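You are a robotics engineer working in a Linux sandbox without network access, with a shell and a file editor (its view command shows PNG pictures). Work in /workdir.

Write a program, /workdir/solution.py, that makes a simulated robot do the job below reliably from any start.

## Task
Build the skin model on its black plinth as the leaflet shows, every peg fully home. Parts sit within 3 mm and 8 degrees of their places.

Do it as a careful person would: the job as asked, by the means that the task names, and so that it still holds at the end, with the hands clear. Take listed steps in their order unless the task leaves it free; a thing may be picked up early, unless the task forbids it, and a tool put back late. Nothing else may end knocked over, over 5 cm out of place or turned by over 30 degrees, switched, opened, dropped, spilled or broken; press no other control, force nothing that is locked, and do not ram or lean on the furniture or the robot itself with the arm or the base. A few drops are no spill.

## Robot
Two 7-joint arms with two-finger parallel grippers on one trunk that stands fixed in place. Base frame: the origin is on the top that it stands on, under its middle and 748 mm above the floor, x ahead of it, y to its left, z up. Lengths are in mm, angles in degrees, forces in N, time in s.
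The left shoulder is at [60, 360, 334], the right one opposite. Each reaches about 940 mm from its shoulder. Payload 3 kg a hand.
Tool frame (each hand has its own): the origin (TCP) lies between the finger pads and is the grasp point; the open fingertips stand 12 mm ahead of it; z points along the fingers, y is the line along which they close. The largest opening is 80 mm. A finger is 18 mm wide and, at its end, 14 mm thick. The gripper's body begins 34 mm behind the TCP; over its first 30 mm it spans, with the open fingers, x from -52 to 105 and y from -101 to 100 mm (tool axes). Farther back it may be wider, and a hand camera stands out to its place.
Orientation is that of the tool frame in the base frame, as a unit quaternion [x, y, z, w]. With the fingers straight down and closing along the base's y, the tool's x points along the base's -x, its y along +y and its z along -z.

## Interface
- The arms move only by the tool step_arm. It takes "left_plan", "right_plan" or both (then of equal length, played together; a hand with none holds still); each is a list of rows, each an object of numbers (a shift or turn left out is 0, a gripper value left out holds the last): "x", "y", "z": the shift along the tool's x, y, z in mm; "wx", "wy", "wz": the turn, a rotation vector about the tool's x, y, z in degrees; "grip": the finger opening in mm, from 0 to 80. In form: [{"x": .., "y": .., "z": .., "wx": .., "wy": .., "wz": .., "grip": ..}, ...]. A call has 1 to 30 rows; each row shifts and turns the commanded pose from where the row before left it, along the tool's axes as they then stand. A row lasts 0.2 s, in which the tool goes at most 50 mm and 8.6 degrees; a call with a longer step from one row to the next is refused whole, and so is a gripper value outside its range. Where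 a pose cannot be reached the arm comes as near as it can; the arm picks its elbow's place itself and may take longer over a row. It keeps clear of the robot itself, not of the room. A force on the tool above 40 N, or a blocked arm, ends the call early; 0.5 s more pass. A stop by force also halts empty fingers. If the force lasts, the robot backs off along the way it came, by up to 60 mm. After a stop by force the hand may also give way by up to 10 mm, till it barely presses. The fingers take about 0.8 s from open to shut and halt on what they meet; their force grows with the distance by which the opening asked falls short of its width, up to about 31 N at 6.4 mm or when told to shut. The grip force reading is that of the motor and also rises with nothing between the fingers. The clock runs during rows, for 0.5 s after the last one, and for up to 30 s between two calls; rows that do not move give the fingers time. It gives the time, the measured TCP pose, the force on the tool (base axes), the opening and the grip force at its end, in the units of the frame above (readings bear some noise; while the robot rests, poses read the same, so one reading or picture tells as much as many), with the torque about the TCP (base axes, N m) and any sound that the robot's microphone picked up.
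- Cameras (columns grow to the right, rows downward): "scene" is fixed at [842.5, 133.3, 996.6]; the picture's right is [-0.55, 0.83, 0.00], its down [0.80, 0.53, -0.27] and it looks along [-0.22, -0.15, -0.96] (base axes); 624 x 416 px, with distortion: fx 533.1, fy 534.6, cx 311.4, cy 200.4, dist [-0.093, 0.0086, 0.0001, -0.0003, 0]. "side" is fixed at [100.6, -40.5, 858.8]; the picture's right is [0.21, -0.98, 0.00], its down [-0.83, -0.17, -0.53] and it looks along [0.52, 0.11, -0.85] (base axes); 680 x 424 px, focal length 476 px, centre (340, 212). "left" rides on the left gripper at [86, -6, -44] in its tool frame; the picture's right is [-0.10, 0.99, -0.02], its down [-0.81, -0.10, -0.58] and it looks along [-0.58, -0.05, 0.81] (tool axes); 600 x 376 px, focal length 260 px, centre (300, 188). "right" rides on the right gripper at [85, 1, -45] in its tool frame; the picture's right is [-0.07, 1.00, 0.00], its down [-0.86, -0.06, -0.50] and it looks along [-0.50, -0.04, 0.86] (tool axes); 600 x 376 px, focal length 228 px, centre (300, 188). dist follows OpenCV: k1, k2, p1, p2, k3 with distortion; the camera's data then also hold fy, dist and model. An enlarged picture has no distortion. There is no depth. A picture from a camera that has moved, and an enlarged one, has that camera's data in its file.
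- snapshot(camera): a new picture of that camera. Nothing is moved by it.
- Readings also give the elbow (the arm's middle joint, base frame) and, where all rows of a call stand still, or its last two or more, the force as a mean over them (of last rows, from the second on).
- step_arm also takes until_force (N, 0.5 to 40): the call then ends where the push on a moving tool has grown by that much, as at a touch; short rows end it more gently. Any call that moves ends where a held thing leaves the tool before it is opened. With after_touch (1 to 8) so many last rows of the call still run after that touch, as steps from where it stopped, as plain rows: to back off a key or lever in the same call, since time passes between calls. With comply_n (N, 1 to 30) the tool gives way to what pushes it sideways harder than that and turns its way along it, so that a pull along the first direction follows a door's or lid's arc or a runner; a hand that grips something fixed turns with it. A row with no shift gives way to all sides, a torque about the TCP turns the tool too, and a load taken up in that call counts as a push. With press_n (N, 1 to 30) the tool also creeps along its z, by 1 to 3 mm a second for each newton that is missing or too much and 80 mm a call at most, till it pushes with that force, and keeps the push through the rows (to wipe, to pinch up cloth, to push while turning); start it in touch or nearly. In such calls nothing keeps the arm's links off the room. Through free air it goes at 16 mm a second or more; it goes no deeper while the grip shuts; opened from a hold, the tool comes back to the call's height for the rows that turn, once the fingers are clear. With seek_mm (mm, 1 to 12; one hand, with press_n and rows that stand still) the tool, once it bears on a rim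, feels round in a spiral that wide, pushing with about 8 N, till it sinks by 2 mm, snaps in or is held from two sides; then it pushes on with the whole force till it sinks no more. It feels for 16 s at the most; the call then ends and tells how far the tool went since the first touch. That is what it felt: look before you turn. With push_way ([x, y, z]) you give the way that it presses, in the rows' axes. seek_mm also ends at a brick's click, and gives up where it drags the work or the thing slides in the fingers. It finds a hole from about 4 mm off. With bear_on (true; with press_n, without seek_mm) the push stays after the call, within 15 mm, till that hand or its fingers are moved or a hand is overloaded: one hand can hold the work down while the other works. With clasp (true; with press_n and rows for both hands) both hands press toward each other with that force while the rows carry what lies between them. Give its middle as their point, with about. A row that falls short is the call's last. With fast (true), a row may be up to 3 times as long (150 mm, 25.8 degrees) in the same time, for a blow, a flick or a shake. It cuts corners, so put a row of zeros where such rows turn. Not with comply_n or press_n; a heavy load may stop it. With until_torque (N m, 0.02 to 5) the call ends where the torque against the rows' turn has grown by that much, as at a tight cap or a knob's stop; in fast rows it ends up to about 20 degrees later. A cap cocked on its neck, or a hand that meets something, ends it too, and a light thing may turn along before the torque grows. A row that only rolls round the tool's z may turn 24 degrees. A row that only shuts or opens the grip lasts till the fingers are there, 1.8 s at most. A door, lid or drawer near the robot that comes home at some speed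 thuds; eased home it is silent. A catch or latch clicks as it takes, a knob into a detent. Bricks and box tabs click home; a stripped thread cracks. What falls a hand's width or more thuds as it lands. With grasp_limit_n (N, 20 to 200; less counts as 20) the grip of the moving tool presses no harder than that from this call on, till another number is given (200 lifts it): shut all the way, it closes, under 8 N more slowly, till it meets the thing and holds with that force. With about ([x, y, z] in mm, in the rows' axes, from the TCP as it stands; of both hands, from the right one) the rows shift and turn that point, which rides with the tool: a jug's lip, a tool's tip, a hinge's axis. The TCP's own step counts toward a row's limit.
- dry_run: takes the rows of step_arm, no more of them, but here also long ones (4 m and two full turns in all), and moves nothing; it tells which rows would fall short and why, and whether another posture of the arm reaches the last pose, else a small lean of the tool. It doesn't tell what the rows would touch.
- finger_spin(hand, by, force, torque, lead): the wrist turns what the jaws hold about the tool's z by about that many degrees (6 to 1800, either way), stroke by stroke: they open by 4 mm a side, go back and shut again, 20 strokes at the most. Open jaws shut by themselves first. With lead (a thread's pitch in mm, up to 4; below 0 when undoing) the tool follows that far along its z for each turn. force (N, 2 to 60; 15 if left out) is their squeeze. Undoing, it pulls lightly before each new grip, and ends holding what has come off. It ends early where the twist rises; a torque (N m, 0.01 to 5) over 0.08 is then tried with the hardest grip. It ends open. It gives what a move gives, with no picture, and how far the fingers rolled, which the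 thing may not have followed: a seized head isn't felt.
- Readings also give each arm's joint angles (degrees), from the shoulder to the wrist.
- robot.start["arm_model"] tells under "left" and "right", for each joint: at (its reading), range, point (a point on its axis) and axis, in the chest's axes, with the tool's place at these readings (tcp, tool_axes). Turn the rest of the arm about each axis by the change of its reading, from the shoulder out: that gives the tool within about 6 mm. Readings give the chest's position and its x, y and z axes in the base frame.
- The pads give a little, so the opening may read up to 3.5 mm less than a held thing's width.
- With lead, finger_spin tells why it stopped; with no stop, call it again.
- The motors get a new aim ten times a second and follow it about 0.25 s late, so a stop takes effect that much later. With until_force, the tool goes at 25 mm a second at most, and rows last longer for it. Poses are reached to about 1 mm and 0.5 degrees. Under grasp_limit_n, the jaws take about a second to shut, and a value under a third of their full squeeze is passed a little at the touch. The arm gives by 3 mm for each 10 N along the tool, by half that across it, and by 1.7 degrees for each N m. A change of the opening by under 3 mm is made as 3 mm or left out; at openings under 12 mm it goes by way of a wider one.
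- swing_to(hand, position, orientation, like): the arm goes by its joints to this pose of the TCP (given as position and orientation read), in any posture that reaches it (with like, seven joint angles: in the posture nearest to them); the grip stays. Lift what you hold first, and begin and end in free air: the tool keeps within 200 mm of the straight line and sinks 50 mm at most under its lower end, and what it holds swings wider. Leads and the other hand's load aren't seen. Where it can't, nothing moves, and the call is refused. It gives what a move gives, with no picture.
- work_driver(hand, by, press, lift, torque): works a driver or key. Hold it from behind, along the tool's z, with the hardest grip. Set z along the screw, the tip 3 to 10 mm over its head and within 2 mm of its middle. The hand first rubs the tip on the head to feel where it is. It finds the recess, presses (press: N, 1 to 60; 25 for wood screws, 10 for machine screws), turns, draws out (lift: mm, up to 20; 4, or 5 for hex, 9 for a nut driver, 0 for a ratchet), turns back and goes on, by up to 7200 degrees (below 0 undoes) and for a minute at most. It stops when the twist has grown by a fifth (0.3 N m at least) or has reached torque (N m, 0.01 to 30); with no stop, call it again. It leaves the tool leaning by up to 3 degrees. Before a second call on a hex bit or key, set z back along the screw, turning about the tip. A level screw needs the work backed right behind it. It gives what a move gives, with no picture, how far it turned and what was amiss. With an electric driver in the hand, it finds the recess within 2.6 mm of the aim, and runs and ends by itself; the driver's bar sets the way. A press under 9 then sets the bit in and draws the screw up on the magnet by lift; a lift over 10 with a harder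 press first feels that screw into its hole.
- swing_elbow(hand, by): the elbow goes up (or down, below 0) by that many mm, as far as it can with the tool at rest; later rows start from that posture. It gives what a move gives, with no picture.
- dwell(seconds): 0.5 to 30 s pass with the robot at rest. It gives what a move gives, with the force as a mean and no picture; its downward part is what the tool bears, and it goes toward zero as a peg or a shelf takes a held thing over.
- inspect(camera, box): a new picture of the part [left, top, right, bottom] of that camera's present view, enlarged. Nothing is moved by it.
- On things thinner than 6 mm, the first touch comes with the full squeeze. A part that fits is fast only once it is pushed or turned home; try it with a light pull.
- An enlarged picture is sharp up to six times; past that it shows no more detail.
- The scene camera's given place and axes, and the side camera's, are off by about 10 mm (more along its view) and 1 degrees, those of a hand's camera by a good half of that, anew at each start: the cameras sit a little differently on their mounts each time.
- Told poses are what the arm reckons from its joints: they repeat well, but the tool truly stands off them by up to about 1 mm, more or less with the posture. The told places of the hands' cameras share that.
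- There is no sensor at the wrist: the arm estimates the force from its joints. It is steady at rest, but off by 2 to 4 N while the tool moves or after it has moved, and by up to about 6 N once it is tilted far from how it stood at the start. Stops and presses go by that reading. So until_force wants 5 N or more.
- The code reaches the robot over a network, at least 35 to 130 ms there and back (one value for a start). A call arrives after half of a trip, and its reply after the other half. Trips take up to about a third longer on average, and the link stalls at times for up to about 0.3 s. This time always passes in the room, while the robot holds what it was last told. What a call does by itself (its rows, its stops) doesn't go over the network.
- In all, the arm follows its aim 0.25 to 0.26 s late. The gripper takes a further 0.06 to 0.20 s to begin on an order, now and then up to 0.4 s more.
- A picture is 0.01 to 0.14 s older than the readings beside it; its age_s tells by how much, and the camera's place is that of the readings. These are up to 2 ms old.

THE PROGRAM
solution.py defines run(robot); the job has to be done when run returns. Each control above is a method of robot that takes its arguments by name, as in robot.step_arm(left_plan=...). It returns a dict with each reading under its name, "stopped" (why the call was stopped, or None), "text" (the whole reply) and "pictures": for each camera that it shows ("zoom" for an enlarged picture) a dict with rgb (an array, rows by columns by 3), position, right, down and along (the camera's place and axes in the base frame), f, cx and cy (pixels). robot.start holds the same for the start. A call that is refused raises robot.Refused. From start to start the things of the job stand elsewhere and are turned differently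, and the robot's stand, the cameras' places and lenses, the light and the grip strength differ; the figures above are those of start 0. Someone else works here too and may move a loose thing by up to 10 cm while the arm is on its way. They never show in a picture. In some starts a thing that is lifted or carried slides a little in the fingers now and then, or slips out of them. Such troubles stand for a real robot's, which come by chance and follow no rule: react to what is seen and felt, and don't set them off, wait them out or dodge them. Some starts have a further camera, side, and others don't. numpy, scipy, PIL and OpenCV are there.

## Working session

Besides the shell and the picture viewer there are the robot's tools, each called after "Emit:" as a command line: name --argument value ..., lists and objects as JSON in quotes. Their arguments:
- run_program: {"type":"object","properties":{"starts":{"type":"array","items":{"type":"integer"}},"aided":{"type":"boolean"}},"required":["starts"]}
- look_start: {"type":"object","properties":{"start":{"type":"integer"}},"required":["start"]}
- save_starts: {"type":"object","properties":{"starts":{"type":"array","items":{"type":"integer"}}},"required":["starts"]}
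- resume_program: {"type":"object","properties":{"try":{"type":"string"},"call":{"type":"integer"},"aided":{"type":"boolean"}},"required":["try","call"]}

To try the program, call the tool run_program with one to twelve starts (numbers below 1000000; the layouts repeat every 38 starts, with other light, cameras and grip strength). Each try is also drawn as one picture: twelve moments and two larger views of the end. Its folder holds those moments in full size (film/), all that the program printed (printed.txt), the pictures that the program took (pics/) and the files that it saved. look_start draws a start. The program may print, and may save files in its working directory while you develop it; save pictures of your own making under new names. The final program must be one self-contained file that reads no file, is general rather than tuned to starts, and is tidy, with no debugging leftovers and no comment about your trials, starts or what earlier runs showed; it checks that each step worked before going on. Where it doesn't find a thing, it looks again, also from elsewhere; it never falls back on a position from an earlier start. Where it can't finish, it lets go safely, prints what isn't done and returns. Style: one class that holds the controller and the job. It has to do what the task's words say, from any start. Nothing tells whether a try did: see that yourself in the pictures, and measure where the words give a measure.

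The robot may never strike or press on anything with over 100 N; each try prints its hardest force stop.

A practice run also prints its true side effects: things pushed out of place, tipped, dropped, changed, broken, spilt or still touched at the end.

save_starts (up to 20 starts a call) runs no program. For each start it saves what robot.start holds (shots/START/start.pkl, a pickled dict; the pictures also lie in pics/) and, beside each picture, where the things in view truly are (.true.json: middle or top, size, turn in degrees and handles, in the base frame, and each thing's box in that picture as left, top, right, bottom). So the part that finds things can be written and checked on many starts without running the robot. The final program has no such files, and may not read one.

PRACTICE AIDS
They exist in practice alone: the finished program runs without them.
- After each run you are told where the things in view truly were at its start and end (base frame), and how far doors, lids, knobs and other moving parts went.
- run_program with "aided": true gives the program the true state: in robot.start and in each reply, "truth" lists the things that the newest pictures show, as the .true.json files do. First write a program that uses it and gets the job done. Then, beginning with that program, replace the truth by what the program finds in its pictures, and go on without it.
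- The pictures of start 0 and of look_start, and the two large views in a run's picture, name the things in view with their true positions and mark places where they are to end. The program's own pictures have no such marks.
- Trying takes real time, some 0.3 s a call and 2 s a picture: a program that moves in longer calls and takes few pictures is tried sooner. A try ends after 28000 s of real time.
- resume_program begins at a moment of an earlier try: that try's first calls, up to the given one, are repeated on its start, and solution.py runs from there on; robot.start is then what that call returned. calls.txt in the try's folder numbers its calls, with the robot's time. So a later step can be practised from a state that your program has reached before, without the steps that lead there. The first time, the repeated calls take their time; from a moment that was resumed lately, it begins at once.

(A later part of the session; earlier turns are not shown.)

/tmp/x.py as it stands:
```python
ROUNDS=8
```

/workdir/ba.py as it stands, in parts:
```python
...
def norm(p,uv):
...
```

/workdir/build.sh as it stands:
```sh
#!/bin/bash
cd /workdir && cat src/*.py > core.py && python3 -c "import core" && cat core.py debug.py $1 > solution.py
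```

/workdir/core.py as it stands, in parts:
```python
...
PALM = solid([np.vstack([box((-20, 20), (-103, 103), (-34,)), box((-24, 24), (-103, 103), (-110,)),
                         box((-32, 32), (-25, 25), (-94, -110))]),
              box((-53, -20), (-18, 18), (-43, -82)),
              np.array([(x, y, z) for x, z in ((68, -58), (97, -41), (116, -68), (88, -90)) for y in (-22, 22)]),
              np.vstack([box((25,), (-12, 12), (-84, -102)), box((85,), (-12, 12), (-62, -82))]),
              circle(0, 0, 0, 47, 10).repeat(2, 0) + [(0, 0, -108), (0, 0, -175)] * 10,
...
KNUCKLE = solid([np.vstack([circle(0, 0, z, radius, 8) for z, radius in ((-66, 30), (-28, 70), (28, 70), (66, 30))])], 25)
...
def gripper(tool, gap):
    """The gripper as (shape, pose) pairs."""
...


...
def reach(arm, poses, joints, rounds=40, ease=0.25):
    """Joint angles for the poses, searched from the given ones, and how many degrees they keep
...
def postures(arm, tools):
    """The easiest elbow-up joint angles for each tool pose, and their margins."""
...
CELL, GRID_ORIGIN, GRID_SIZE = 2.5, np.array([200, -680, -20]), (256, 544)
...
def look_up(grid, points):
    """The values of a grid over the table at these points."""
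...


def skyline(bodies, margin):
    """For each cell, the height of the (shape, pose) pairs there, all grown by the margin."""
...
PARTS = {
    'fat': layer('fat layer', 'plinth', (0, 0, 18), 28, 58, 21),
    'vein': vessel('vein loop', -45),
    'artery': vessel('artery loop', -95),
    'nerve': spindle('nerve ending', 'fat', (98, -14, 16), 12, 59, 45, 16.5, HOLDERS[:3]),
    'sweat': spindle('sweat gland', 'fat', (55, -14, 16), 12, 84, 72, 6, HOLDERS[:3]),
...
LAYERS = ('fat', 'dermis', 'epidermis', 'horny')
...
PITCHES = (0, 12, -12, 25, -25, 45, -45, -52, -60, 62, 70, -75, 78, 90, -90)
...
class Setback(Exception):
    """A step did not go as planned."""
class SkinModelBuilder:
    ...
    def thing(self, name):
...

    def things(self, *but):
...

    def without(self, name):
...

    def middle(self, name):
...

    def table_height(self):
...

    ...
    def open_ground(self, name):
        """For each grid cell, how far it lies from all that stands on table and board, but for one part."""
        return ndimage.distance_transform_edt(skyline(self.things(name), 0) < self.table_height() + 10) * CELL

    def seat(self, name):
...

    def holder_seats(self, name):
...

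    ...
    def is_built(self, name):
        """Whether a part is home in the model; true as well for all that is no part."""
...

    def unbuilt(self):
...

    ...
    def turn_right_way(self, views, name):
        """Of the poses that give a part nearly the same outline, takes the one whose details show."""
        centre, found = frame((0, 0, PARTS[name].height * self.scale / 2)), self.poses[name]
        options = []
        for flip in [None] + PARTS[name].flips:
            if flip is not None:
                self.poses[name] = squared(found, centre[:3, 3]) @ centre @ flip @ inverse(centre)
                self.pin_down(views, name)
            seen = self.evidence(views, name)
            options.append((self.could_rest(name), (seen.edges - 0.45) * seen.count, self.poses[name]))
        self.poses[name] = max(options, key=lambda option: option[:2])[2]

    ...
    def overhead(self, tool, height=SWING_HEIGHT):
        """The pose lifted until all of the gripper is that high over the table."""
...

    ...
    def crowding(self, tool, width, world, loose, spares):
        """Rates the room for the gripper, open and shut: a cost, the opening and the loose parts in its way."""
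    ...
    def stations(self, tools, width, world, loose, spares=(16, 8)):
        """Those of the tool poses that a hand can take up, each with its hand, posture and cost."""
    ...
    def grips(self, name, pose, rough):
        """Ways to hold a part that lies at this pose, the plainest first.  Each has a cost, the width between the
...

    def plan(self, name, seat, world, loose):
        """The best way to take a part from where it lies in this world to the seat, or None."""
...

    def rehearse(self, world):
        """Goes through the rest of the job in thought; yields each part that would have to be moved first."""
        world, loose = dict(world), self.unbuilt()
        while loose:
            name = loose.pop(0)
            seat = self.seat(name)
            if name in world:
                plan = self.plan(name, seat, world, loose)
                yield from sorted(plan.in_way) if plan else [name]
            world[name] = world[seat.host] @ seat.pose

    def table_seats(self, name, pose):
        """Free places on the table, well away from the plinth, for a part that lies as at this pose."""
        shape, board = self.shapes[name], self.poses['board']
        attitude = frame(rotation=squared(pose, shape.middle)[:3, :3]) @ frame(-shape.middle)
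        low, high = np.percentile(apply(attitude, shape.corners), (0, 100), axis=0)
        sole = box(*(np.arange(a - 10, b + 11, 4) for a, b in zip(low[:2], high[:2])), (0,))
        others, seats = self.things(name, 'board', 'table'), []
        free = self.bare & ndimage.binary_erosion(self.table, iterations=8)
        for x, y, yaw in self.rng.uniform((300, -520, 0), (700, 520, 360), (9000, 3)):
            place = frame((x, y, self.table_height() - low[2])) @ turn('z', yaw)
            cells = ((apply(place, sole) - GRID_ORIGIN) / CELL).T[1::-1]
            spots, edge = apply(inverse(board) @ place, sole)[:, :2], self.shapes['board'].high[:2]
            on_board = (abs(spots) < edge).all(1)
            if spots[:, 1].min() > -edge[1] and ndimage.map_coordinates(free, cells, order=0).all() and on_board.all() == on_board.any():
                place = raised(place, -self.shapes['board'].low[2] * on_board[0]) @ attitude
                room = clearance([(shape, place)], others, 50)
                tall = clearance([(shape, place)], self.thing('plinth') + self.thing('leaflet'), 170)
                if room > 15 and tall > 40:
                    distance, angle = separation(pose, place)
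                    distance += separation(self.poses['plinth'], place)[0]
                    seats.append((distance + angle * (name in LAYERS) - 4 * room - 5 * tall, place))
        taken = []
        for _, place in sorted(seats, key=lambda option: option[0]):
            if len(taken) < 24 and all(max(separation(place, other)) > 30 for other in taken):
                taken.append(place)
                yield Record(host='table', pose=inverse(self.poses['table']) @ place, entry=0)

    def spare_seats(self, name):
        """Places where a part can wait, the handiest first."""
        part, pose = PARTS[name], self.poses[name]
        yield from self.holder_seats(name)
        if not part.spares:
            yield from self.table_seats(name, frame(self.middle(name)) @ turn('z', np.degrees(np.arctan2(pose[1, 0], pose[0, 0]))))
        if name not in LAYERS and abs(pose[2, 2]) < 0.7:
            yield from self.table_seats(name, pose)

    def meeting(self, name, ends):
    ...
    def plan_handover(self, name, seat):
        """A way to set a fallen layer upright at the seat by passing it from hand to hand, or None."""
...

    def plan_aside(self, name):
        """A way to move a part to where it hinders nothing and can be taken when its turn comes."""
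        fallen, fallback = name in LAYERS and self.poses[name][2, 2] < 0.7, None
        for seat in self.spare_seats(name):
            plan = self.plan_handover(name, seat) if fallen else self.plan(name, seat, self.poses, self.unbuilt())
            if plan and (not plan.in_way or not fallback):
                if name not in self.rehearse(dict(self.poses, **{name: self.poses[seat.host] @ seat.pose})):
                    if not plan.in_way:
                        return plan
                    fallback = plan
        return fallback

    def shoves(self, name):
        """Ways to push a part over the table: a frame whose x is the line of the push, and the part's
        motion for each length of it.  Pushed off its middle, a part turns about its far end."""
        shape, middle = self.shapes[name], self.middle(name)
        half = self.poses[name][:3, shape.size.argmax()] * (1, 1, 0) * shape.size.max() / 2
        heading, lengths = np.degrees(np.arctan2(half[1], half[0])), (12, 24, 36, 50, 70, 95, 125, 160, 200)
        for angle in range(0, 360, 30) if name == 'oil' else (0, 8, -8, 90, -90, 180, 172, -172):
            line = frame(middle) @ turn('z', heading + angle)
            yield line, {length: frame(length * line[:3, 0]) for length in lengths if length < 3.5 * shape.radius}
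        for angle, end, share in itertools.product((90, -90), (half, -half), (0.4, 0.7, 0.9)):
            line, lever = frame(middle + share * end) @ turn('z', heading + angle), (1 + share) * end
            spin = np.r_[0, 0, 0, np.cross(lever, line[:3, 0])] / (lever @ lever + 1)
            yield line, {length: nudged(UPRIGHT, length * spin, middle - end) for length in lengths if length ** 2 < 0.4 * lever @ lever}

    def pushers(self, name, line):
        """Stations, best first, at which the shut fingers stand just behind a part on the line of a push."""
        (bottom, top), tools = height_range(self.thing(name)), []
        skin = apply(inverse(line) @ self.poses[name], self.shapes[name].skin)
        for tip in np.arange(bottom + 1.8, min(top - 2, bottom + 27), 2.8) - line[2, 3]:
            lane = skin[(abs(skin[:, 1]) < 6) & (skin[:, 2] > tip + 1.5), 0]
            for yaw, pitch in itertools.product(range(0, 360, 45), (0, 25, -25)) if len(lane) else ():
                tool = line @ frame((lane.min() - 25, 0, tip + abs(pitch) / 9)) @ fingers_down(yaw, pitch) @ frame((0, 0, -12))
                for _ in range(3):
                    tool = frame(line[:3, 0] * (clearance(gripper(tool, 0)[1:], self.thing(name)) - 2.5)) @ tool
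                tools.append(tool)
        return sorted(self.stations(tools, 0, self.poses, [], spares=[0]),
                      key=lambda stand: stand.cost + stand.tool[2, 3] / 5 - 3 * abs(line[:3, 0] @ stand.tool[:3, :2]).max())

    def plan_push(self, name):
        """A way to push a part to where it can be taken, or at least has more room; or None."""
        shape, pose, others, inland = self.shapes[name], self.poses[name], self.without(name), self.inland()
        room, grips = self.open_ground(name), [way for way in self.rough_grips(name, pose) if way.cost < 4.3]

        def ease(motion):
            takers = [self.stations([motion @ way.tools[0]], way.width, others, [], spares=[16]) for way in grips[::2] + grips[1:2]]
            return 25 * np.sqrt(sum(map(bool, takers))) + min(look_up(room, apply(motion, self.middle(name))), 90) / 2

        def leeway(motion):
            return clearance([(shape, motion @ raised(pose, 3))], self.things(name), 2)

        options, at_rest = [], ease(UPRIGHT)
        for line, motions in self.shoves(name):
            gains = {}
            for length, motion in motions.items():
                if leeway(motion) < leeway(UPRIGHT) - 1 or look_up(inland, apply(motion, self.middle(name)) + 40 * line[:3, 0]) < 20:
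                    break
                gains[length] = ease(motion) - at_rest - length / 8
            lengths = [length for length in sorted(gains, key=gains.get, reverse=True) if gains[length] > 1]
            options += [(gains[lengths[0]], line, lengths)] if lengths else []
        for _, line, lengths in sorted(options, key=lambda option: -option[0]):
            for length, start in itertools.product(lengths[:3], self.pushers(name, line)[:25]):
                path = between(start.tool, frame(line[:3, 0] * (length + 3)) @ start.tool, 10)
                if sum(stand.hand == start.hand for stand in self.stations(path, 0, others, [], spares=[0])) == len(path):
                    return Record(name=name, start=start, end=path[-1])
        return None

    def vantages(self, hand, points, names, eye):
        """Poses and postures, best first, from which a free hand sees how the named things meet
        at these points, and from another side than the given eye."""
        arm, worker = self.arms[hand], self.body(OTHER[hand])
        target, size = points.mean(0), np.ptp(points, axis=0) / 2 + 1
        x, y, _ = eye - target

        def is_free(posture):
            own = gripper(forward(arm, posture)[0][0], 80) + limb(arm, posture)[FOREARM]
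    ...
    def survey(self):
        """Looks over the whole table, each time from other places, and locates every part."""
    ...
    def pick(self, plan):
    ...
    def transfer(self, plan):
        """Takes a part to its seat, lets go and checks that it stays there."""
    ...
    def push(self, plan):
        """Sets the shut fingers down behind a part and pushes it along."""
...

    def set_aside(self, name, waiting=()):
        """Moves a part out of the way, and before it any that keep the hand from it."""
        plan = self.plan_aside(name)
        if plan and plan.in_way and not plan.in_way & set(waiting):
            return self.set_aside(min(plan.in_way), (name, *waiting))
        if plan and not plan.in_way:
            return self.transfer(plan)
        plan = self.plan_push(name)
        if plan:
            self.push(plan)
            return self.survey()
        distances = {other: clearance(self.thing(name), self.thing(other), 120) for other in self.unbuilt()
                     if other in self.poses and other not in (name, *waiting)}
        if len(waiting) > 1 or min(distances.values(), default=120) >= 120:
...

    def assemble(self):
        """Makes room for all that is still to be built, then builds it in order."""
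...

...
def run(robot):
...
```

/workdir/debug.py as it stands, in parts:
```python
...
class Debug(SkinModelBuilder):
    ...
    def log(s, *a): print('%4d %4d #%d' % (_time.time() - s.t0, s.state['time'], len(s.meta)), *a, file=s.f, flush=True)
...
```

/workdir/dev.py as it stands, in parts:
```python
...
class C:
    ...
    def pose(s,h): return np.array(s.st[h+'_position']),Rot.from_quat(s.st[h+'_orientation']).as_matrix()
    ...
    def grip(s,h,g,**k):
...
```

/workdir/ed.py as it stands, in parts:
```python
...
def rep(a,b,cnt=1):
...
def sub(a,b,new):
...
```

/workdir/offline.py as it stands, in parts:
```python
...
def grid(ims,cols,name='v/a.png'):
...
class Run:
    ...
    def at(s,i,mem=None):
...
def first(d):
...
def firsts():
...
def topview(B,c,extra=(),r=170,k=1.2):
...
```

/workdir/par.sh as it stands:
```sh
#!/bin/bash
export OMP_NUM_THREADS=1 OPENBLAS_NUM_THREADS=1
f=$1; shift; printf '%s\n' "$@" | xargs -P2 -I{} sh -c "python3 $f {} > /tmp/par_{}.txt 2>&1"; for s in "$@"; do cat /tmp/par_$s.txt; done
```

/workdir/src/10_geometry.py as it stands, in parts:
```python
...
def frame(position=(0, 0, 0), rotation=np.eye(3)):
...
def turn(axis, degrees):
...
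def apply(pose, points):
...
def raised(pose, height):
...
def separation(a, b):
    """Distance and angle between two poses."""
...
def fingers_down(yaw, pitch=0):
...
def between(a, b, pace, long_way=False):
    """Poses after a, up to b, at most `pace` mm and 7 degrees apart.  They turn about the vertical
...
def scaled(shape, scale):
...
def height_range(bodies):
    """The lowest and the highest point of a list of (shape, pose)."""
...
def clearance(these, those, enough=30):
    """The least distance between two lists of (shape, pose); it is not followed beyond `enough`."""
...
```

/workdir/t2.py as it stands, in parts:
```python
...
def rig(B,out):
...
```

View /workdir/v/a.png

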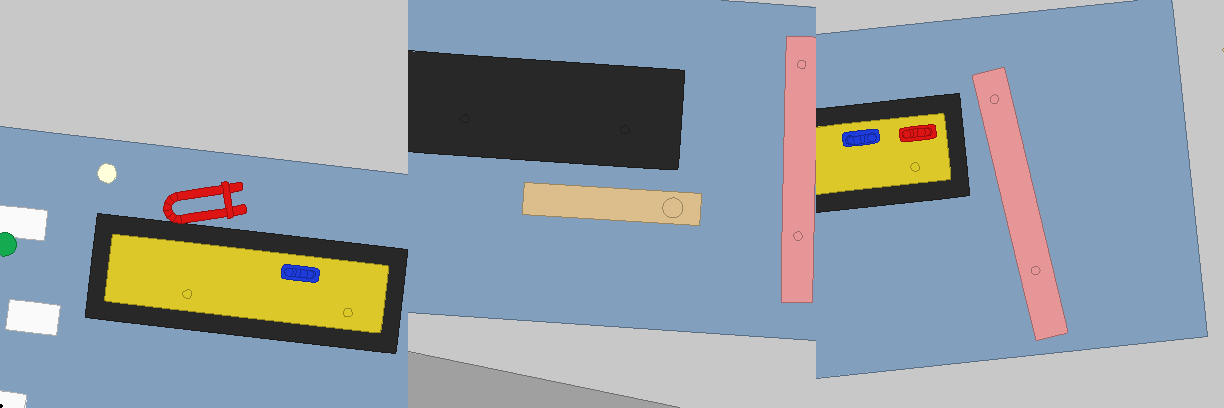

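```bash
cd /workdir && cat > a.py <<'EOF'
from ed import *
sub('    def pushers(self, name, line):','    def plan_push(','''    def pushers(self, name, line):
        """Stations, best first, at which the shut fingers stand just behind a part on the line of a push."""
        (bottom, top), tools, costs = height_range(self.thing(name)), [], []
        skin = apply(inverse(line) @ self.poses[name], self.shapes[name].skin)
        for share, side in itertools.product(np.linspace(0, 1, 5 if top > bottom + 9 else 1), (0, 5, -5)):
            tip = bottom + 1.8 + share * min(top - bottom - 5, 22) - line[2, 3]
            lane = skin[(abs(skin[:, 1] - side) < 6) & (skin[:, 2] > tip + 2), 0]
            for yaw, pitch in itertools.product(range(0, 360, 45), (0, 25, -25)) if len(lane) else ():
                tool = line @ frame((lane.min() - 25, side, tip + abs(pitch) / 9)) @ fingers_down(yaw, pitch) @ frame((0, 0, -12))
                for _ in range(3):
                    tool = frame(line[:3, 0] * (clearance(gripper(tool, 0)[1:], self.thing(name)) - 2.2)) @ tool
                tools.append(tool)
                costs.append(3 * share + abs(side) / (2 if yaw % 180 else 10) + yaw % 90 / 20 + abs(pitch) / 25)
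        stands = self.stations(tools, 0, self.poses, [], spares=[0])
        for stand in stands:
            stand.cost += costs[stand.index]
        return sorted(stands, key=lambda stand: stand.cost)

''')
sub('''        for _, line, lengths in sorted(options, key=lambda option: -option[0]):''','    def vantages(','''        best = Record(merit=-np.inf)
        for gains, line in sorted(options, key=lambda option: -max(option[0].values())):
            starts = self.pushers(name, line)[:25] if max(gains.values()) - 12 > best.merit else []
            for start, length in itertools.product(starts, sorted(gains, key=gains.get, reverse=True)[:3]):
                merit, path = gains[length] - 5 * start.cost, between(start.tool, frame(line[:3, 0] * (length + 3)) @ start.tool, 10)
                if merit > best.merit and [stand.hand for stand in self.stations(path, 0, others, [], [0])].count(start.hand) == len(path):
                    best = Record(merit=merit, name=name, start=start, end=path[-1])
        return best if best.merit > -np.inf else None

''')
rep('''            lengths = [length for length in sorted(gains, key=gains.get, reverse=True) if gains[length] > 1]
            options += [(gains[lengths[0]], line, lengths)] if lengths else []
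''','''            if max(gains.values(), default=0) > 1:
                options.append(({length: gain for length, gain in gains.items() if gain > 1}, line))
''')
EOF
python3 a.py && ./build.sh /tmp/x.py && cat > mc.py <<'EOF'
from t2 import *
F=firsts()
def scene(seed):
    g=np.random.default_rng(seed); s,d=F[g.integers(len(F))]; R=Run(d); B=R.at(R.marks[0][1],R.marks[0][2])
    names=list(K.PARTS); n=names[seed%11]
    for m in names[:seed%11]: st=B.seat(m); B.poses[m]=B.poses[st.host]@st.pose
    for m in ('horny','epidermis'):
        if m!=n and m in B.poses and not B.is_built(m) and g.random()<.6: del B.poses[m]
    sh=B.shapes[n]
    while 1:
        rest=K.turn('x',g.choice([0,0,0,90,-90,180])) if n in K.LAYERS or n=='oil' else K.turn('x',90)
        if n=='fat' and abs(rest[2,2])<.5: continue
        if n not in K.LAYERS and n!='oil':
            rest=min((K.turn('x',a) for a in np.arange(78,102,.5)),key=lambda r:-K.apply(r,sh.corners-sh.middle)[:,2].min())
        P=B.poses['plinth']@K.frame((g.uniform(-230,380),g.uniform(-110,260),0)); P=K.frame(P[:3,3])@K.turn('z',g.uniform(0,360) if g.random()<.6 else 90+180*g.integers(2)+g.normal()*12)@rest@K.frame(-sh.middle)
        on=(abs(K.apply(K.inverse(B.poses['board'])@P,sh.middle)[:2])<B.shapes['board'].high[:2]).all()
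        P=K.raised(P,B.table_height()+on*8*B.scale-K.height_range([(sh,P)])[0]); B.poses[n]=P
        c=K.clearance(B.thing(n),B.things(n,'board','table'))
        if 0<c<20 and K.clearance([(sh,K.raised(P,1.5))],B.thing('board'))>0: return B,n,s
if __name__=='__main__':
  for seed in map(int,sys.argv[1:]):
    B,n,s=scene(seed); t=time.time(); out=[]; rig(B,out); up=B.poses[n][2,2]
    try:
        for k in range(7):
            p=B.plan(n,B.seat(n),B.poses,[m for m in B.unbuilt() if m!=n])
            if p and not p.in_way: out.append('OK c%.0f'%p.cost); break
            B.set_aside(min(p.in_way) if p else n)
        else: out.append('FAIL loop')
    except K.Setback as e: out.append('FAIL '+str(e)[35:])
    print(seed,n,'up%.0f'%up,'%.0fs'%(time.time()-t),'; '.join(o if o[0] in 'POF' else ' '.join(o.split()[:2]) for o in out),flush=True)
EOF
./par.sh t2.py 018_start15:40 018_start19:65; timeout 500 ./par.sh mc.py $(seq 0 21)
```

```text
018_start15:40 87s PUSH horny l [-73.   5.] off66 z2; horny r c2.5 x-0 z16 p12 o16/16 ->[ 336. -459.]
018_start19:65 51s PUSH artery r [  38. -122.] off0 z9; artery rR c7.2 x0 z34 p90 o16/16 ->[ 455. -363.]; artery r c8.2 x0 z52 p52 o16/8 ; epidermis l c8.6 x35 z18 p25 o16/16 
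0 fat up1 1s OK c2
1 vein up-0 27s PUSH vein l [59. 43.] off0 z9; vein l; OK c0
2 artery up-0 31s PUSH artery l [-31. -23.] off31 z2; artery rR; OK c8
3 nerve up0 3s OK c7
4 sweat up-0 12s dermis r; OK c10
5 follicle up-0 10s follicle lR; OK c6
6 oil up0 4s OK c7
7 hair up0 8s hair lR; OK c6
8 dermis up1 2s OK c4
9 epidermis up-1 63s PUSH epidermis r [   9. -163.] off0 z11; epidermis r>R; OK c4
10 horny up1 1s OK c7
11 fat up1 0s OK c1
12 vein up-0 8s vein rR; OK c7
13 artery up-0 15s artery rR; OK c10
14 nerve up0 101s epidermis r; dermis r; PUSH nerve l [-15. -97.] off0 z2; OK c6
15 sweat up-0 141s PUSH sweat r [38. -8.] off0 z13; PUSH horny l [-71. -18.] off53 z13; PUSH sweat l [ -3. -39.] off0 z9; horny r; PUSH sweat r [15. -3.] off16 z2; dermis r; FAIL e sweat gland
16 follicle up-0 2s OK c8
17 oil up0 4s OK c13
18 hair up0 7s dermis r; OK c7
19 dermis up0 112s PUSH dermis r [-10. -98.] off0 z2; FAIL e dermis block
20 epidermis up0 58s PUSH epidermis r [ -3. -39.] off0 z2; epidermis l>R; OK c4
21 horny up0 24s PUSH horny l [   7. -203.] off0 z2; horny r>R; OK c2
```

```bash
cd /workdir && (./par.sh mc.py $(seq 22 109) > /tmp/mc1.txt 2>&1 &) ; sleep 575; cat /tmp/par_{22..109}.txt 2>/dev/null | wc -l
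```

```text
37
```

```bash
sleep 570; cat /tmp/par_{22..109}.txt 2>/dev/null | wc -l
```

```text
62
```

```bash
for i in $(seq 57); do [ -s /tmp/mc1.txt ] && break; sleep 10; done; cat /tmp/par_{22..109}.txt 2>/dev/null | wc -l; cat /tmp/par_{22..109}.txt | grep -c PUSH;  cat /tmp/par_{22..109}.txt | grep -v OK | sed -E 's/ \[[^]]*\]//g'
```

```text
82
20
32 horny up-1 84s PUSH horny r off0 z11; PUSH horny l off0 z2; FAIL e horny layer
38 follicle up-0 250s hair l; hair l; hair l; hair l; hair l; hair l; hair l; FAIL loop
51 hair up0 44s PUSH hair l off0 z2; PUSH hair l off18 z2; FAIL e hair shaft
56 vein up-0 157s PUSH vein l off30 z2; follicle l; follicle l; follicle l; follicle l; follicle l; follicle l; FAIL loop
57 artery up-0 350s PUSH artery l off31 z2; PUSH artery l off0 z2; oil l; hair l; hair l; hair l; hair l; FAIL loop
62 hair up0 96s epidermis l; PUSH horny l off0 z8; horny r; FAIL e hair shaft
74 dermis up-1 135s PUSH dermis l off83 z13; FAIL e dermis block
79 artery up-0 315s PUSH artery l off0 z2; dermis r; sweat l; nerve l; FAIL e artery loop
89 vein up-0 284s dermis l; dermis l; dermis l; dermis l; dermis l; dermis l; dermis l; FAIL loop
97 epidermis up0 39s PUSH epidermis l off0 z2; PUSH epidermis l off0 z7; FAIL e epidermis layercat: /tmp/par_106.txt: No such file or directory
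cat: /tmp/par_107.txt: No such file or directory
cat: /tmp/par_108.txt: No such file or directory
cat: /tmp/par_109.txt: No such file or directory
cat: /tmp/par_106.txt: No such file or directory
cat: /tmp/par_107.txt: No such file or directory
cat: /tmp/par_108.txt: No such file or directory
cat: /tmp/par_109.txt: No such file or directory
```

```bash
cd /workdir && pkill -f mc.py; cat > a.py <<'EOF'
from mc import *
ims=[]
for seed in (15,19,32,38,51,56,57,62,74,79,89,97):
    B,n,s=scene(seed); im=topview(B,B.middle(n),r=190,k=.8); cv2.putText(im,f'{seed} {n} {B.middle(n)[:2].round()}',(3,14),0,.45,(255,0,0)); ims.append(im)
grid(ims,4)
EOF
python3 a.py
```

```text
(no output)
```

View /workdir/v/a.png

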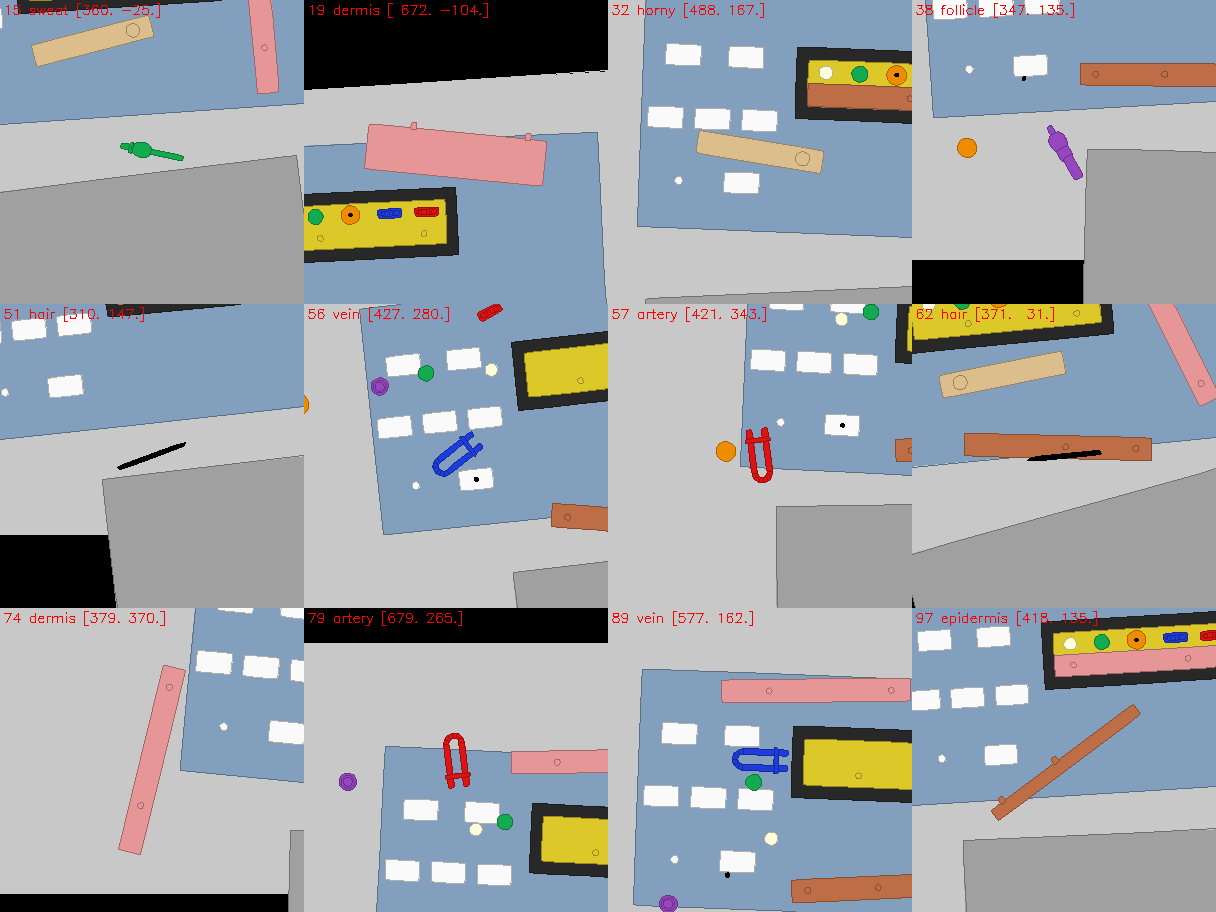

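```bash
cd /workdir && cat > t6.py <<'EOF'
from mc import *
for seed in map(int,sys.argv[1:]):
    B,n,s=scene(seed); others=B.without(n); loose=B.unbuilt()
    picks=[(way,st) for way in B.grips(n,B.poses[n],True) for st in B.stations(way.tools,way.width,others,loose)]
    print(seed,n,'picks',sorted({(st.hand[0],'R'*bool(w.slack),tuple(st.in_way)) for w,st in picks}))
    seats=list(B.spare_seats(n)); o=[]
    if n in K.LAYERS:
        print('  ho picks',[(st.hand[0],w.grip[0,3].round(),w.grip[0,0].round(1)) for w,st in picks if w.grip[0,3]*np.sign(w.grip[0,0])>25][:6],'seats',[tuple((B.poses['table']@t.pose)[:2,3].round().astype(int).tolist()) for t in seats]); continue
    for seat in seats:
        p=B.plan(n,seat,B.poses,loose); P=B.poses[seat.host]@seat.pose
        if p: o.append((*P[:2,3].round().astype(int).tolist(),bool(B.plan(n,B.seat(n),dict(B.poses,**{n:P}),loose))))
    print('  ',len(seats),o[:12])
EOF
./par.sh t6.py 15 19 32 38 56 57 74 79 97
```

```text
15 sweat picks []
   27 []
19 dermis picks [('l', 'R', ()), ('r', 'R', ())]
  ho picks [('r', np.float64(45.0), np.float64(1.0)), ('r', np.float64(45.0), np.float64(1.0)), ('r', np.float64(45.0), np.float64(1.0))] seats [(621, -413), (590, -414), (663, -437), (602, -445), (661, -478), (606, -471), (585, -473), (657, -415), (627, -416), (581, -504), (583, -434), (661, -516), (600, -431), (379, -454), (629, -448), (355, -430), (322, -449), (349, -464), (605, -481), (657, -470), (348, -476), (310, -421), (597, -485), (576, -504)]
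32 horny picks []
  ho picks [] seats [(591, 360), (583, 381), (646, 413), (576, 414), (557, 432), (566, 410), (520, 427), (600, 433), (611, 424), (551, 439), (578, 405), (565, 407), (596, 427), (650, 444), (599, 455), (553, 456), (539, 467), (569, 445), (577, 437), (594, 427), (567, 479), (576, 484), (578, 418), (624, 472)]
38 follicle picks [('l', 'R', ('hair',))]
   27 [(432, 321, True), (405, 331, False), (403, 331, True), (461, 345, True), (484, 344, True), (387, 337, False), (413, 355, False), (492, 352, True), (537, 351, True), (476, 331, True), (431, 364, True), (525, 365, True)]
56 vein picks []
   26 []
57 artery picks [('l', 'R', ()), ('l', 'R', ('oil',)), ('l', 'R', ('oil', 'hair'))]
   26 [(539, 441, False), (541, 446, False), (503, 467, False), (578, 454, False), (557, 471, False), (588, 459, False), (557, 473, False), (559, 478, False), (617, 451, False), (546, 489, False), (590, 475, False), (530, 394, False)]
74 dermis picks [('l', 'R', ())]
  ho picks [('l', np.float64(47.0), np.float64(1.0)), ('l', np.float64(47.0), np.float64(1.0)), ('l', np.float64(47.0), np.float64(1.0))] seats [(397, 395), (520, 393), (543, 468), (518, 402), (552, 475), (537, 372), (517, 453), (578, 483), (575, 499), (563, 487), (529, 471), (567, 459), (571, 492), (608, 480), (355, 469)]
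79 artery picks [('l', '', ()), ('l', '', ('dermis',)), ('l', 'R', ('dermis',)), ('l', 'R', ('nerve', 'dermis'))]
   26 [(603, 444, False), (546, 446, False), (574, 458, False), (621, 450, False), (623, 472, False), (655, 472, False), (566, 470, False), (545, 466, False), (584, 477, False), (512, 459, False), (617, 445, False), (608, 481, False)]
97 epidermis picks [('l', 'R', ()), ('r', 'R', ())]
  ho picks [('l', np.float64(-44.0), np.float64(-1.0)), ('r', np.float64(-44.0), np.float64(-1.0)), ('l', np.float64(-44.0), np.float64(-1.0)), ('r', np.float64(-44.0), np.float64(-1.0))] seats [(522, 507)]
```

```bash
cd /workdir && cat > t6.py <<'EOF'
from mc import *
for seed in map(int,sys.argv[1:]):
    B,n,s=scene(seed); others=B.without(n); loose=B.unbuilt(); print(seed,s)
    for seat in [B.seat(n)]+B.holder_seats(n):
        o=[]
        for pitch in K.PITCHES[5:]:
            grip=K.frame(np.multiply((0,0,54),B.scale))@K.fingers_down(90,pitch)
            tools=[B.poses[seat.host]@seat.pose@t@grip for t in K.PARTS[n].twins]
            o+=[(pitch,st.hand[0],*st.in_way) for st in B.stations(tools,26,others,loose)]
        print((B.poses[seat.host]@seat.pose)[:2,3].round(),o)
    for pitch in (45,-45,62):
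      for t in K.PARTS[n].twins:
        tool=B.poses[seat.host]@seat.pose@t@K.frame(np.multiply((0,0,54),B.scale))@K.fingers_down(90,pitch)
        j,m=K.postures(B.arms['left'],[tool]); print(pitch,tool[:3,2].round(1),B.crowding(tool,26,others,loose,(16,8)).in_way,j.round(),m.round(),K.reach(B.arms['left'],[B.overhead(tool)],j,12)[1].round())
EOF
./par.sh t6.py 57 79
```

```text
57 1
[585. -50.] [(45, 'l'), (45, 'r'), (45, 'r'), (-45, 'r', 'dermis'), (-45, 'r'), (-52, 'r', 'dermis')]
[617. 310.] [(45, 'l', 'follicle'), (-45, 'l', 'follicle'), (-52, 'l', 'follicle'), (62, 'l', 'follicle')]
[613. 233.] [(45, 'l', 'sweat'), (45, 'r', 'sweat'), (-45, 'l', 'sweat'), (-45, 'r', 'sweat'), (-52, 'l', 'sweat'), (62, 'l', 'dermis', 'sweat')]
45 [ 0.7 -0.  -0.7] {'sweat'} [[  39.   43.  -23.  139.    3.  -33. -158.]] [-1.] [13.]
45 [-0.7  0.  -0.7] {'sweat'} [[ 9. 54.  2. 76.  4. 94.  7.]] [44.] [41.]
-45 [-0.7  0.  -0.7] {'sweat'} [[   7.   55.    5.   76.    2.   94. -172.]] [37.] [38.]
-45 [ 0.7 -0.  -0.7] {'sweat'} [[ 25.  40.  -7. 138.  13. -33.   6.]] [-1.] [18.]
62 [ 0.9 -0.  -0.5] {'sweat', 'hair'} [[  67.   66.  -46.  141.    8.  -33. -129.]] [-1.] [-1.]
62 [-0.9  0.  -0.5] {'dermis', 'sweat'} [[  9.  76.   2.  40.   6. 125.   9.]] [8.] [8.]
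79 1
[585. -50.] [(45, 'l'), (45, 'r'), (45, 'r'), (-45, 'r', 'dermis'), (-45, 'r'), (-52, 'r', 'dermis')]
[617. 310.] [(45, 'l', 'follicle'), (-45, 'l', 'follicle'), (-52, 'l', 'follicle'), (62, 'l', 'follicle')]
[613. 233.] [(45, 'l', 'sweat'), (45, 'r', 'sweat'), (-45, 'l', 'sweat'), (-45, 'r', 'sweat'), (-52, 'l', 'sweat'), (62, 'l', 'sweat', 'dermis')]
45 [ 0.7 -0.  -0.7] {'sweat'} [[  39.   43.  -23.  139.    3.  -33. -158.]] [-1.] [13.]
45 [-0.7  0.  -0.7] {'sweat'} [[ 9. 54.  2. 76.  4. 94.  7.]] [44.] [41.]
-45 [-0.7  0.  -0.7] {'sweat'} [[   7.   55.    5.   76.    2.   94. -172.]] [37.] [38.]
-45 [ 0.7 -0.  -0.7] {'sweat'} [[ 25.  40.  -7. 138.  13. -33.   6.]] [-1.] [18.]
62 [ 0.9 -0.  -0.5] {'sweat', 'hair'} [[  67.   66.  -46.  141.    8.  -33. -129.]] [-1.] [-1.]
62 [-0.9  0.  -0.5] {'sweat', 'dermis'} [[  9.  76.   2.  40.   6. 125.   9.]] [8.] [8.]
```

```bash
cd /workdir && cat > a.py <<'EOF'
from ed import *
sub('    def plan_aside(self, name):','    def shoves(','''    def plan_aside(self, name, avoid):
        """A way to move a part to where it hinders nothing, keeps off the bodies to avoid and can be
        taken when its turn comes, if only by way of a holder."""
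        fallen, loose, fallback = name in LAYERS and self.poses[name][2, 2] < 0.7, self.unbuilt(), None
        for seat in self.spare_seats(name):
            world = dict(self.poses, **{name: self.poses[seat.host] @ seat.pose})
            if clearance([(self.shapes[name], world[name])], avoid) < 12:
                continue
            plan = self.plan_handover(name, seat) if fallen else self.plan(name, seat, self.poses, loose)
            if plan and not (plan.in_way and fallback):
                holders = [] if seat.entry or fallback else self.holder_seats(name)
                if any(self.plan(name, holder, world, loose) for holder in holders) or name not in self.rehearse(world):
                    if not plan.in_way:
                        return plan
                    fallback = plan
        return fallback

''')
sub('    def set_aside(self, name, waiting=()):','    def assemble(','''    def set_aside(self, name, waiting=(), avoid=()):
        """Moves a part out of the way, and before it any that keep the hand from it."""
        plan, waiting = self.plan_aside(name, avoid), (name, *waiting)
        if plan and not plan.in_way:
            return self.transfer(plan)
        if plan and not plan.in_way & set(waiting):
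            hands = gripper(plan.pick.tool, plan.pick.opening) + gripper(plan.place.tool, plan.place.opening)
            return self.set_aside(min(plan.in_way), waiting, [*avoid, *hands])
        plan = self.plan_push(name)
        if plan:
            self.push(plan)
            return self.survey()
        surroundings = [(scaled(KNUCKLE, 1.8), frame(self.middle(name)))]
        neighbours = [other for other in self.unbuilt() if other in self.poses and other not in waiting
                      and clearance(surroundings, self.thing(other)) < 0]
        if len(waiting) > 2 or not neighbours:
            raise Setback(f'there is no room to take hold of the {PARTS[name].title}')
        self.set_aside(neighbours[self.rng.integers(len(neighbours))], waiting, [*avoid, *surroundings])

''')
rep('''            if len(taken) < 24 and all(max(separation(place, other)) > 30 for other in taken):
                taken.append(place)
''','''            same_side = taken[int(place[1, 3] > 0)]
            if len(same_side) < 16 and all(max(separation(place, other)) > 30 for other in same_side):
                same_side.append(place)
''')
rep("        taken = []\n","        taken = [], []\n")
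rep('''        if name not in LAYERS and abs(pose[2, 2]) < 0.7:
            yield from self.table_seats(name, pose)
''','''        if name not in LAYERS:
            yield from self.table_seats(name, pose if abs(pose[2, 2]) < 0.7 else pose @ part.rests[1])
''')
rep('''        """For each grid cell, how far it lies from all that stands on table and board, but for one part."""
        return ndimage.distance_transform_edt(skyline(self.things(name), 0) < self.table_height() + 10) * CELL
''','''        """For each grid cell, how much room the other things would leave round a part there."""
        heights = np.maximum(skyline(self.things(name), 0), skyline(self.thing('leaflet'), 60))
        return ndimage.distance_transform_edt(heights < self.table_height() + 10) * CELL
''')
rep('''            return 25 * np.sqrt(sum(map(bool, takers))) + min(look_up(room, apply(motion, self.middle(name))), 90) / 2
''','''            return 25 * np.sqrt(sum(map(bool, takers))) + look_up(prospect, apply(motion, self.middle(name)))
''')
rep('''if way.cost < 4.3]

''','''if way.cost < 4.3]
        level = skyline(self.thing('board'), 0) < height_range(self.thing(name))[0] + 4
        prospect = np.minimum(room, 80) / 3 - ndimage.distance_transform_edt((np.minimum(room, inland) < 60) | ~level) * CELL / 4

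''')
EOF
python3 a.py && ./build.sh /tmp/x.py && sed -i "s/^    sh=B.shapes\[n\]$/    sh=B.shapes[n]; B.bare=B.bare|(B.table\&(K.skyline([(B.shapes[m],p) for m,p in R.marks[0][2]['poses'].items() if m in K.PARTS],25)>-50))/" mc.py && timeout 570 ./par.sh mc.py 15 19 32 38 51 56 57 62 74 79 89 97| sed -E 's/ \[[^]]*\]//g'
```

```text
(no output)
```

```bash
cd /workdir && pgrep -fa mc.py; for s in 15 19 32 38 51 56 57 62 74 79 89 97; do [ /tmp/par_$s.txt -nt a.py ] && cat /tmp/par_$s.txt; done | sed -E 's/ \[[^]]*\]//g'
```

```text
15 sweat up-0 70s PUSH sweat l off0 z2; PUSH sweat r off0 z2; dermis r; FAIL e sweat gland
19 dermis up0 23s dermis r>R; OK c5
32 horny up-1 95s PUSH horny r off0 z11; horny l>R; OK c2
51 hair up0 28s PUSH hair l off0 z2; FAIL e hair shaft
```

```bash
cd /workdir && cat > a.py <<'EOF'
from mc import *
import cProfile,pstats
B,n,s=scene(56)
cProfile.run("print(list(B.rehearse(B.poses)))","/tmp/p"); pstats.Stats("/tmp/p").sort_stats('cumtime').print_stats('core.py',14)
EOF
OMP_NUM_THREADS=1 python3 a.py | grep -v "^$" | cut -c1-110
```

```text
['vein', 'epidermis']
Mon Jan  4 23:46:20 2027    /tmp/p
         7529000 function calls (7528703 primitive calls) in 7.969 seconds
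   Ordered by: cumulative time
   List reduced from 169 to 39 due to restriction <'core.py'>
   List reduced from 39 to 14 due to restriction <14>
   ncalls  tottime  percall  cumtime  percall filename:lineno(function)
        3    0.001    0.000    7.968    2.656 /workdir/core.py:1311(rehearse)
        9    0.012    0.001    7.965    0.885 /workdir/core.py:1286(plan)
      414    0.021    0.000    7.637    0.018 /workdir/core.py:1222(stations)
    26258    1.052    0.000    3.935    0.000 /workdir/core.py:171(clearance)
      521    0.449    0.001    3.354    0.006 /workdir/core.py:286(reach)
      646    0.044    0.000    2.999    0.005 /workdir/core.py:1195(crowding)
      248    0.009    0.000    2.436    0.010 /workdir/core.py:308(postures)
     1142    0.008    0.000    1.255    0.001 /workdir/core.py:1216(has_room)
    13471    0.570    0.000    1.069    0.000 /workdir/core.py:274(forward)
    11219    0.272    0.000    0.880    0.000 /workdir/core.py:44(rotation_between)
    52516    0.222    0.000    0.807    0.000 /workdir/core.py:173(balls)
   217309    0.702    0.000    0.738    0.000 /workdir/core.py:32(apply)
     1142    0.034    0.000    0.233    0.000 /workdir/core.py:326(limb)
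        9    0.003    0.000    0.231    0.026 /workdir/core.py:1279(grips)
```

```bash
cd /workdir && cat > a.py <<'EOF'
from ed import *
rep('''        if name not in LAYERS:
            yield from self.table_seats(name, pose if abs(pose[2, 2]) < 0.7 else pose @ part.rests[1])
''','''        if name not in LAYERS and abs(pose[2, 2]) < 0.7:
            yield from self.table_seats(name, pose)
''')
sub('    def set_aside(self, name, waiting=()','    def assemble(','''    def set_aside(self, name):
        plan = self.plan_room(name)
        if not plan:
            raise Setback(f'there is no room to take hold of the {PARTS[name].title}')
        if plan.seat:
            self.transfer(plan)
        else:
            self.push(plan)
            self.survey()

''')
rep('''    def vantages(''','''    def plan_room(self, name, waiting=(), avoid=()):
        """The first step toward moving a part out of the way, which may be to move a neighbour; or None."""
        plan, waiting = self.plan_aside(name, avoid), (name, *waiting)
        if plan and plan.in_way:
            hands = gripper(plan.pick.tool, plan.pick.opening) + gripper(plan.place.tool, plan.place.opening)
            plan = None if plan.in_way & set(waiting) else self.plan_room(min(plan.in_way), waiting, [*avoid, *hands])
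        if not plan and (self.poses[name][2, 2] < 0.7 or not PARTS[name].spares):       # else a push would tip it
            plan = self.plan_push(name)
        surroundings = [(scaled(KNUCKLE, 1.8), frame(self.middle(name)))]
        for other in self.rng.permutation(self.unbuilt()).tolist() if len(waiting) == 1 else ():
            if not plan and other in self.without(name) and clearance(surroundings, self.thing(other)) < 0:
                plan = self.plan_room(other, waiting, surroundings)
        return plan

    def vantages(''')
rep("Record(merit=merit, name=name, start=start, end=path[-1])","Record(merit=merit, name=name, seat=None, start=start, end=path[-1])")
rep('''        options = []
        palm_room = {name: clearance([(PALM, tool)], [(self.shapes[name], pose)], 25) for name, pose in world.items()}
''','''        world = {name: pose for name, pose in world.items()
                 if np.linalg.norm(apply(pose, self.shapes[name].middle) - tool[:3, 3]) < self.shapes[name].radius + 210}
        palm_room = {name: clearance([(PALM, tool)], [(self.shapes[name], pose)], 25) for name, pose in world.items()}
        options = []
''')
sub('    def rehearse(self, world):','    def table_seats(','''    def rehearse(self, world, last=None):
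        """Goes through the rest of the job in thought; yields each part that would have to be moved first."""
        world, loose, name = dict(world), self.unbuilt(), ''
        while loose and name != last:
            name = loose.pop(0)
            seat = self.seat(name)
            if name in world:
                plan = self.plan(name, seat, world, loose)
                yield from sorted(plan.in_way) if plan else [name]
            world[name] = world[seat.host] @ seat.pose

''')
rep("name not in self.rehearse(world):","name not in self.rehearse(world, name):")
EOF
python3 a.py && ./build.sh /tmp/x.py && timeout 570 ./par.sh mc.py 38 56 57 62 74 79 89 97 >/dev/null;  for s in 38 56 57 62 74 79 89 97; do [ /tmp/par_$s.txt -nt a.py ] && cat /tmp/par_$s.txt; done | sed -E 's/ \[[^]]*\]//g'
```

```text
38 follicle up-0 69s PUSH follicle r off0 z14; hair l; follicle lR; OK c5
56 vein up-0 15s FAIL e vein loop
57 artery up-0 8s artery lR; artery l; OK c0
62 hair up0 136s PUSH horny l off70 z8; epidermis r; PUSH hair r off0 z2; PUSH hair r off0 z2; PUSH hair r off0 z2; FAIL e hair shaft
74 dermis up-1 53s dermis l>R; OK c4
79 artery up-0 9s artery l; artery l; OK c0
89 vein up-0 97s dermis r; nerve l; sweat l; vein lR; OK c7
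97 epidermis up0 35s PUSH epidermis r off0 z7; FAIL e epidermis layer
```

```bash
cd /workdir && cat > t6.py <<'EOF'
from mc import *
seed=int(sys.argv[1]); B,n,s=scene(seed); out=[]; rig(B,out); ims=[topview(B,B.middle(n),r=250,k=.6)]; c=B.middle(n)
if seed==97:
    m=B.meeting; log=[]
    def mt(name,ends):
        r=m(name,ends); log.append(''.join(e.hand[0] for _,e in ends)+str(int(bool(r)))); return r
    B.meeting=mt
    for seat in list(B.spare_seats(n)):
        log.clear(); p=B.plan_handover(n,seat); print((B.poses['table']@seat.pose)[:2,3].round(),set(log),end='; ')
for k in range(3):
    p=B.plan_room(n)
    if not p: break
    (B.transfer if p.seat else B.push)(p); ims.append(topview(B,c,[] if p.seat else K.gripper(p.end,0),r=250,k=.6))
print(out); grid(ims,4,f'/tmp/s{seed}.png')
EOF
./par.sh t6.py 97 15 51; python3 -c "
from offline import *
grid([np.array(Image.open(f'/tmp/s{s}.png')) for s in (97,15,51)],1)"
```

```text
[528. 472.] set(); [522. 507.] set(); [520. 457.] set(); [ 561. -400.] set(); [ 572. -456.] set(); [ 565. -400.] set(); ['PUSH epidermis r [ 13. -24.] off0 z7']
['PUSH sweat l [ -3. -53.] off0 z2', 'PUSH sweat r [ -1. -15.] off0 z2', 'dermis r c0.1 x0 z55 p0 o16/16 ->[ 581. -363.]']
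['PUSH hair l [-19.  34.] off0 z2']
```

View /workdir/v/a.png

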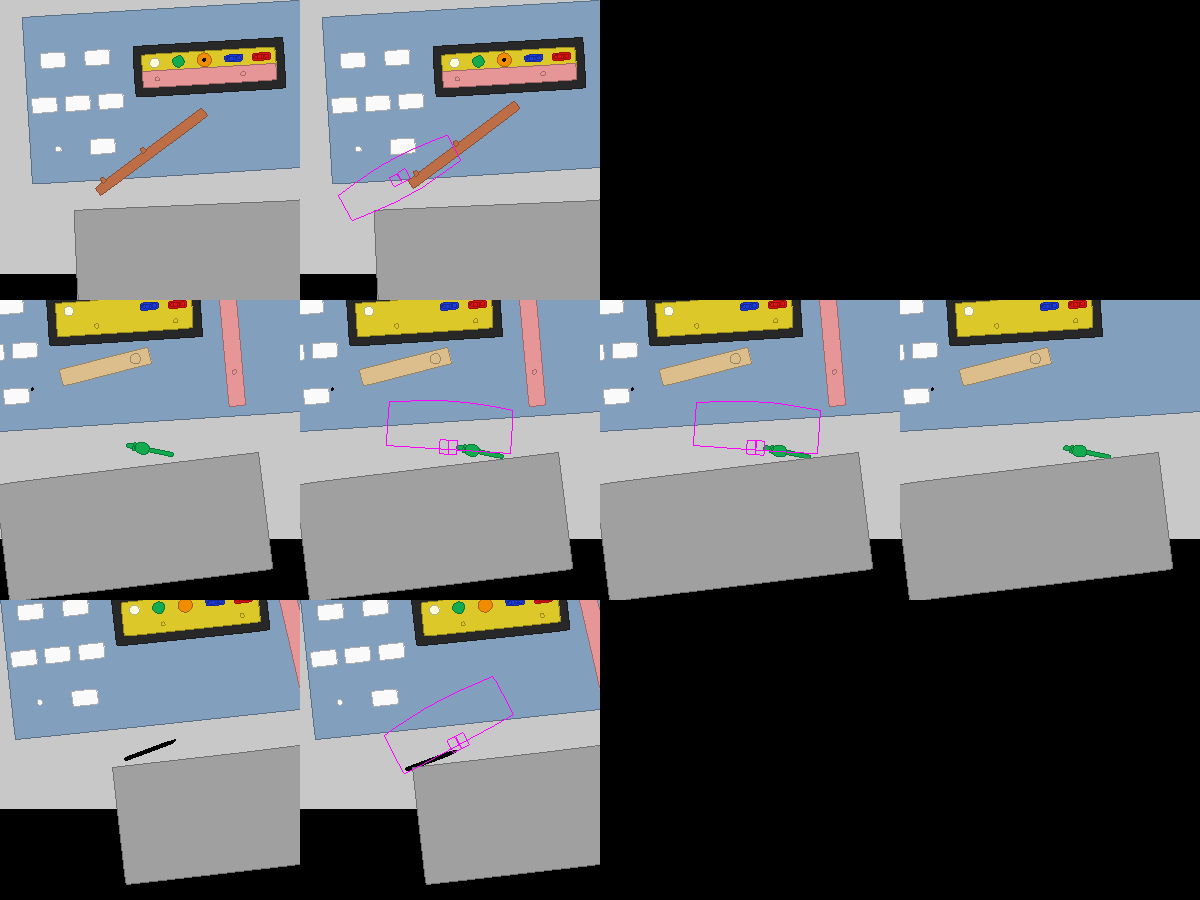

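```bash
cd /workdir && cat > t6.py <<'EOF'
from mc import *
B,n,s=scene(97); others=B.without(n); loose=B.unbuilt(); print(B.scale)
def ends(pose,rough):
    ways = [way for way in B.grips(n, pose, rough) if way.grip[0, 3] * np.sign(way.grip[0, 0]) > 25]
    return [(way, stand) for way in ways for stand in B.stations(way.tools, way.width, others, loose)]
A=ends(B.poses[n],True)
for seat in list(B.spare_seats(n))[:2]+[B.seat(n)]:
    E=ends(B.poses[seat.host]@seat.pose,False)
    print(len(E),{(st.hand[0],int(w.grip[0,3]),int(max(K.clearance([(K.PALM,a.grip)],[(K.PALM,w.grip)],60) for a,_ in A))) for w,st in E if w.grip[0,3]>0})
EOF
python3 t6.py
```

```text
0.9242312915055622
36 {('l', 33, -11), ('l', 46, 15), ('l', 46, -2), ('l', 33, 4), ('l', 46, -5), ('l', 33, 7), ('l', 46, 16)}
30 {('l', 46, -5), ('l', 33, -11), ('l', 46, -2)}
45 {('l', 33, 39), ('l', 33, 34), ('l', 33, 25), ('l', 33, 26)}
```

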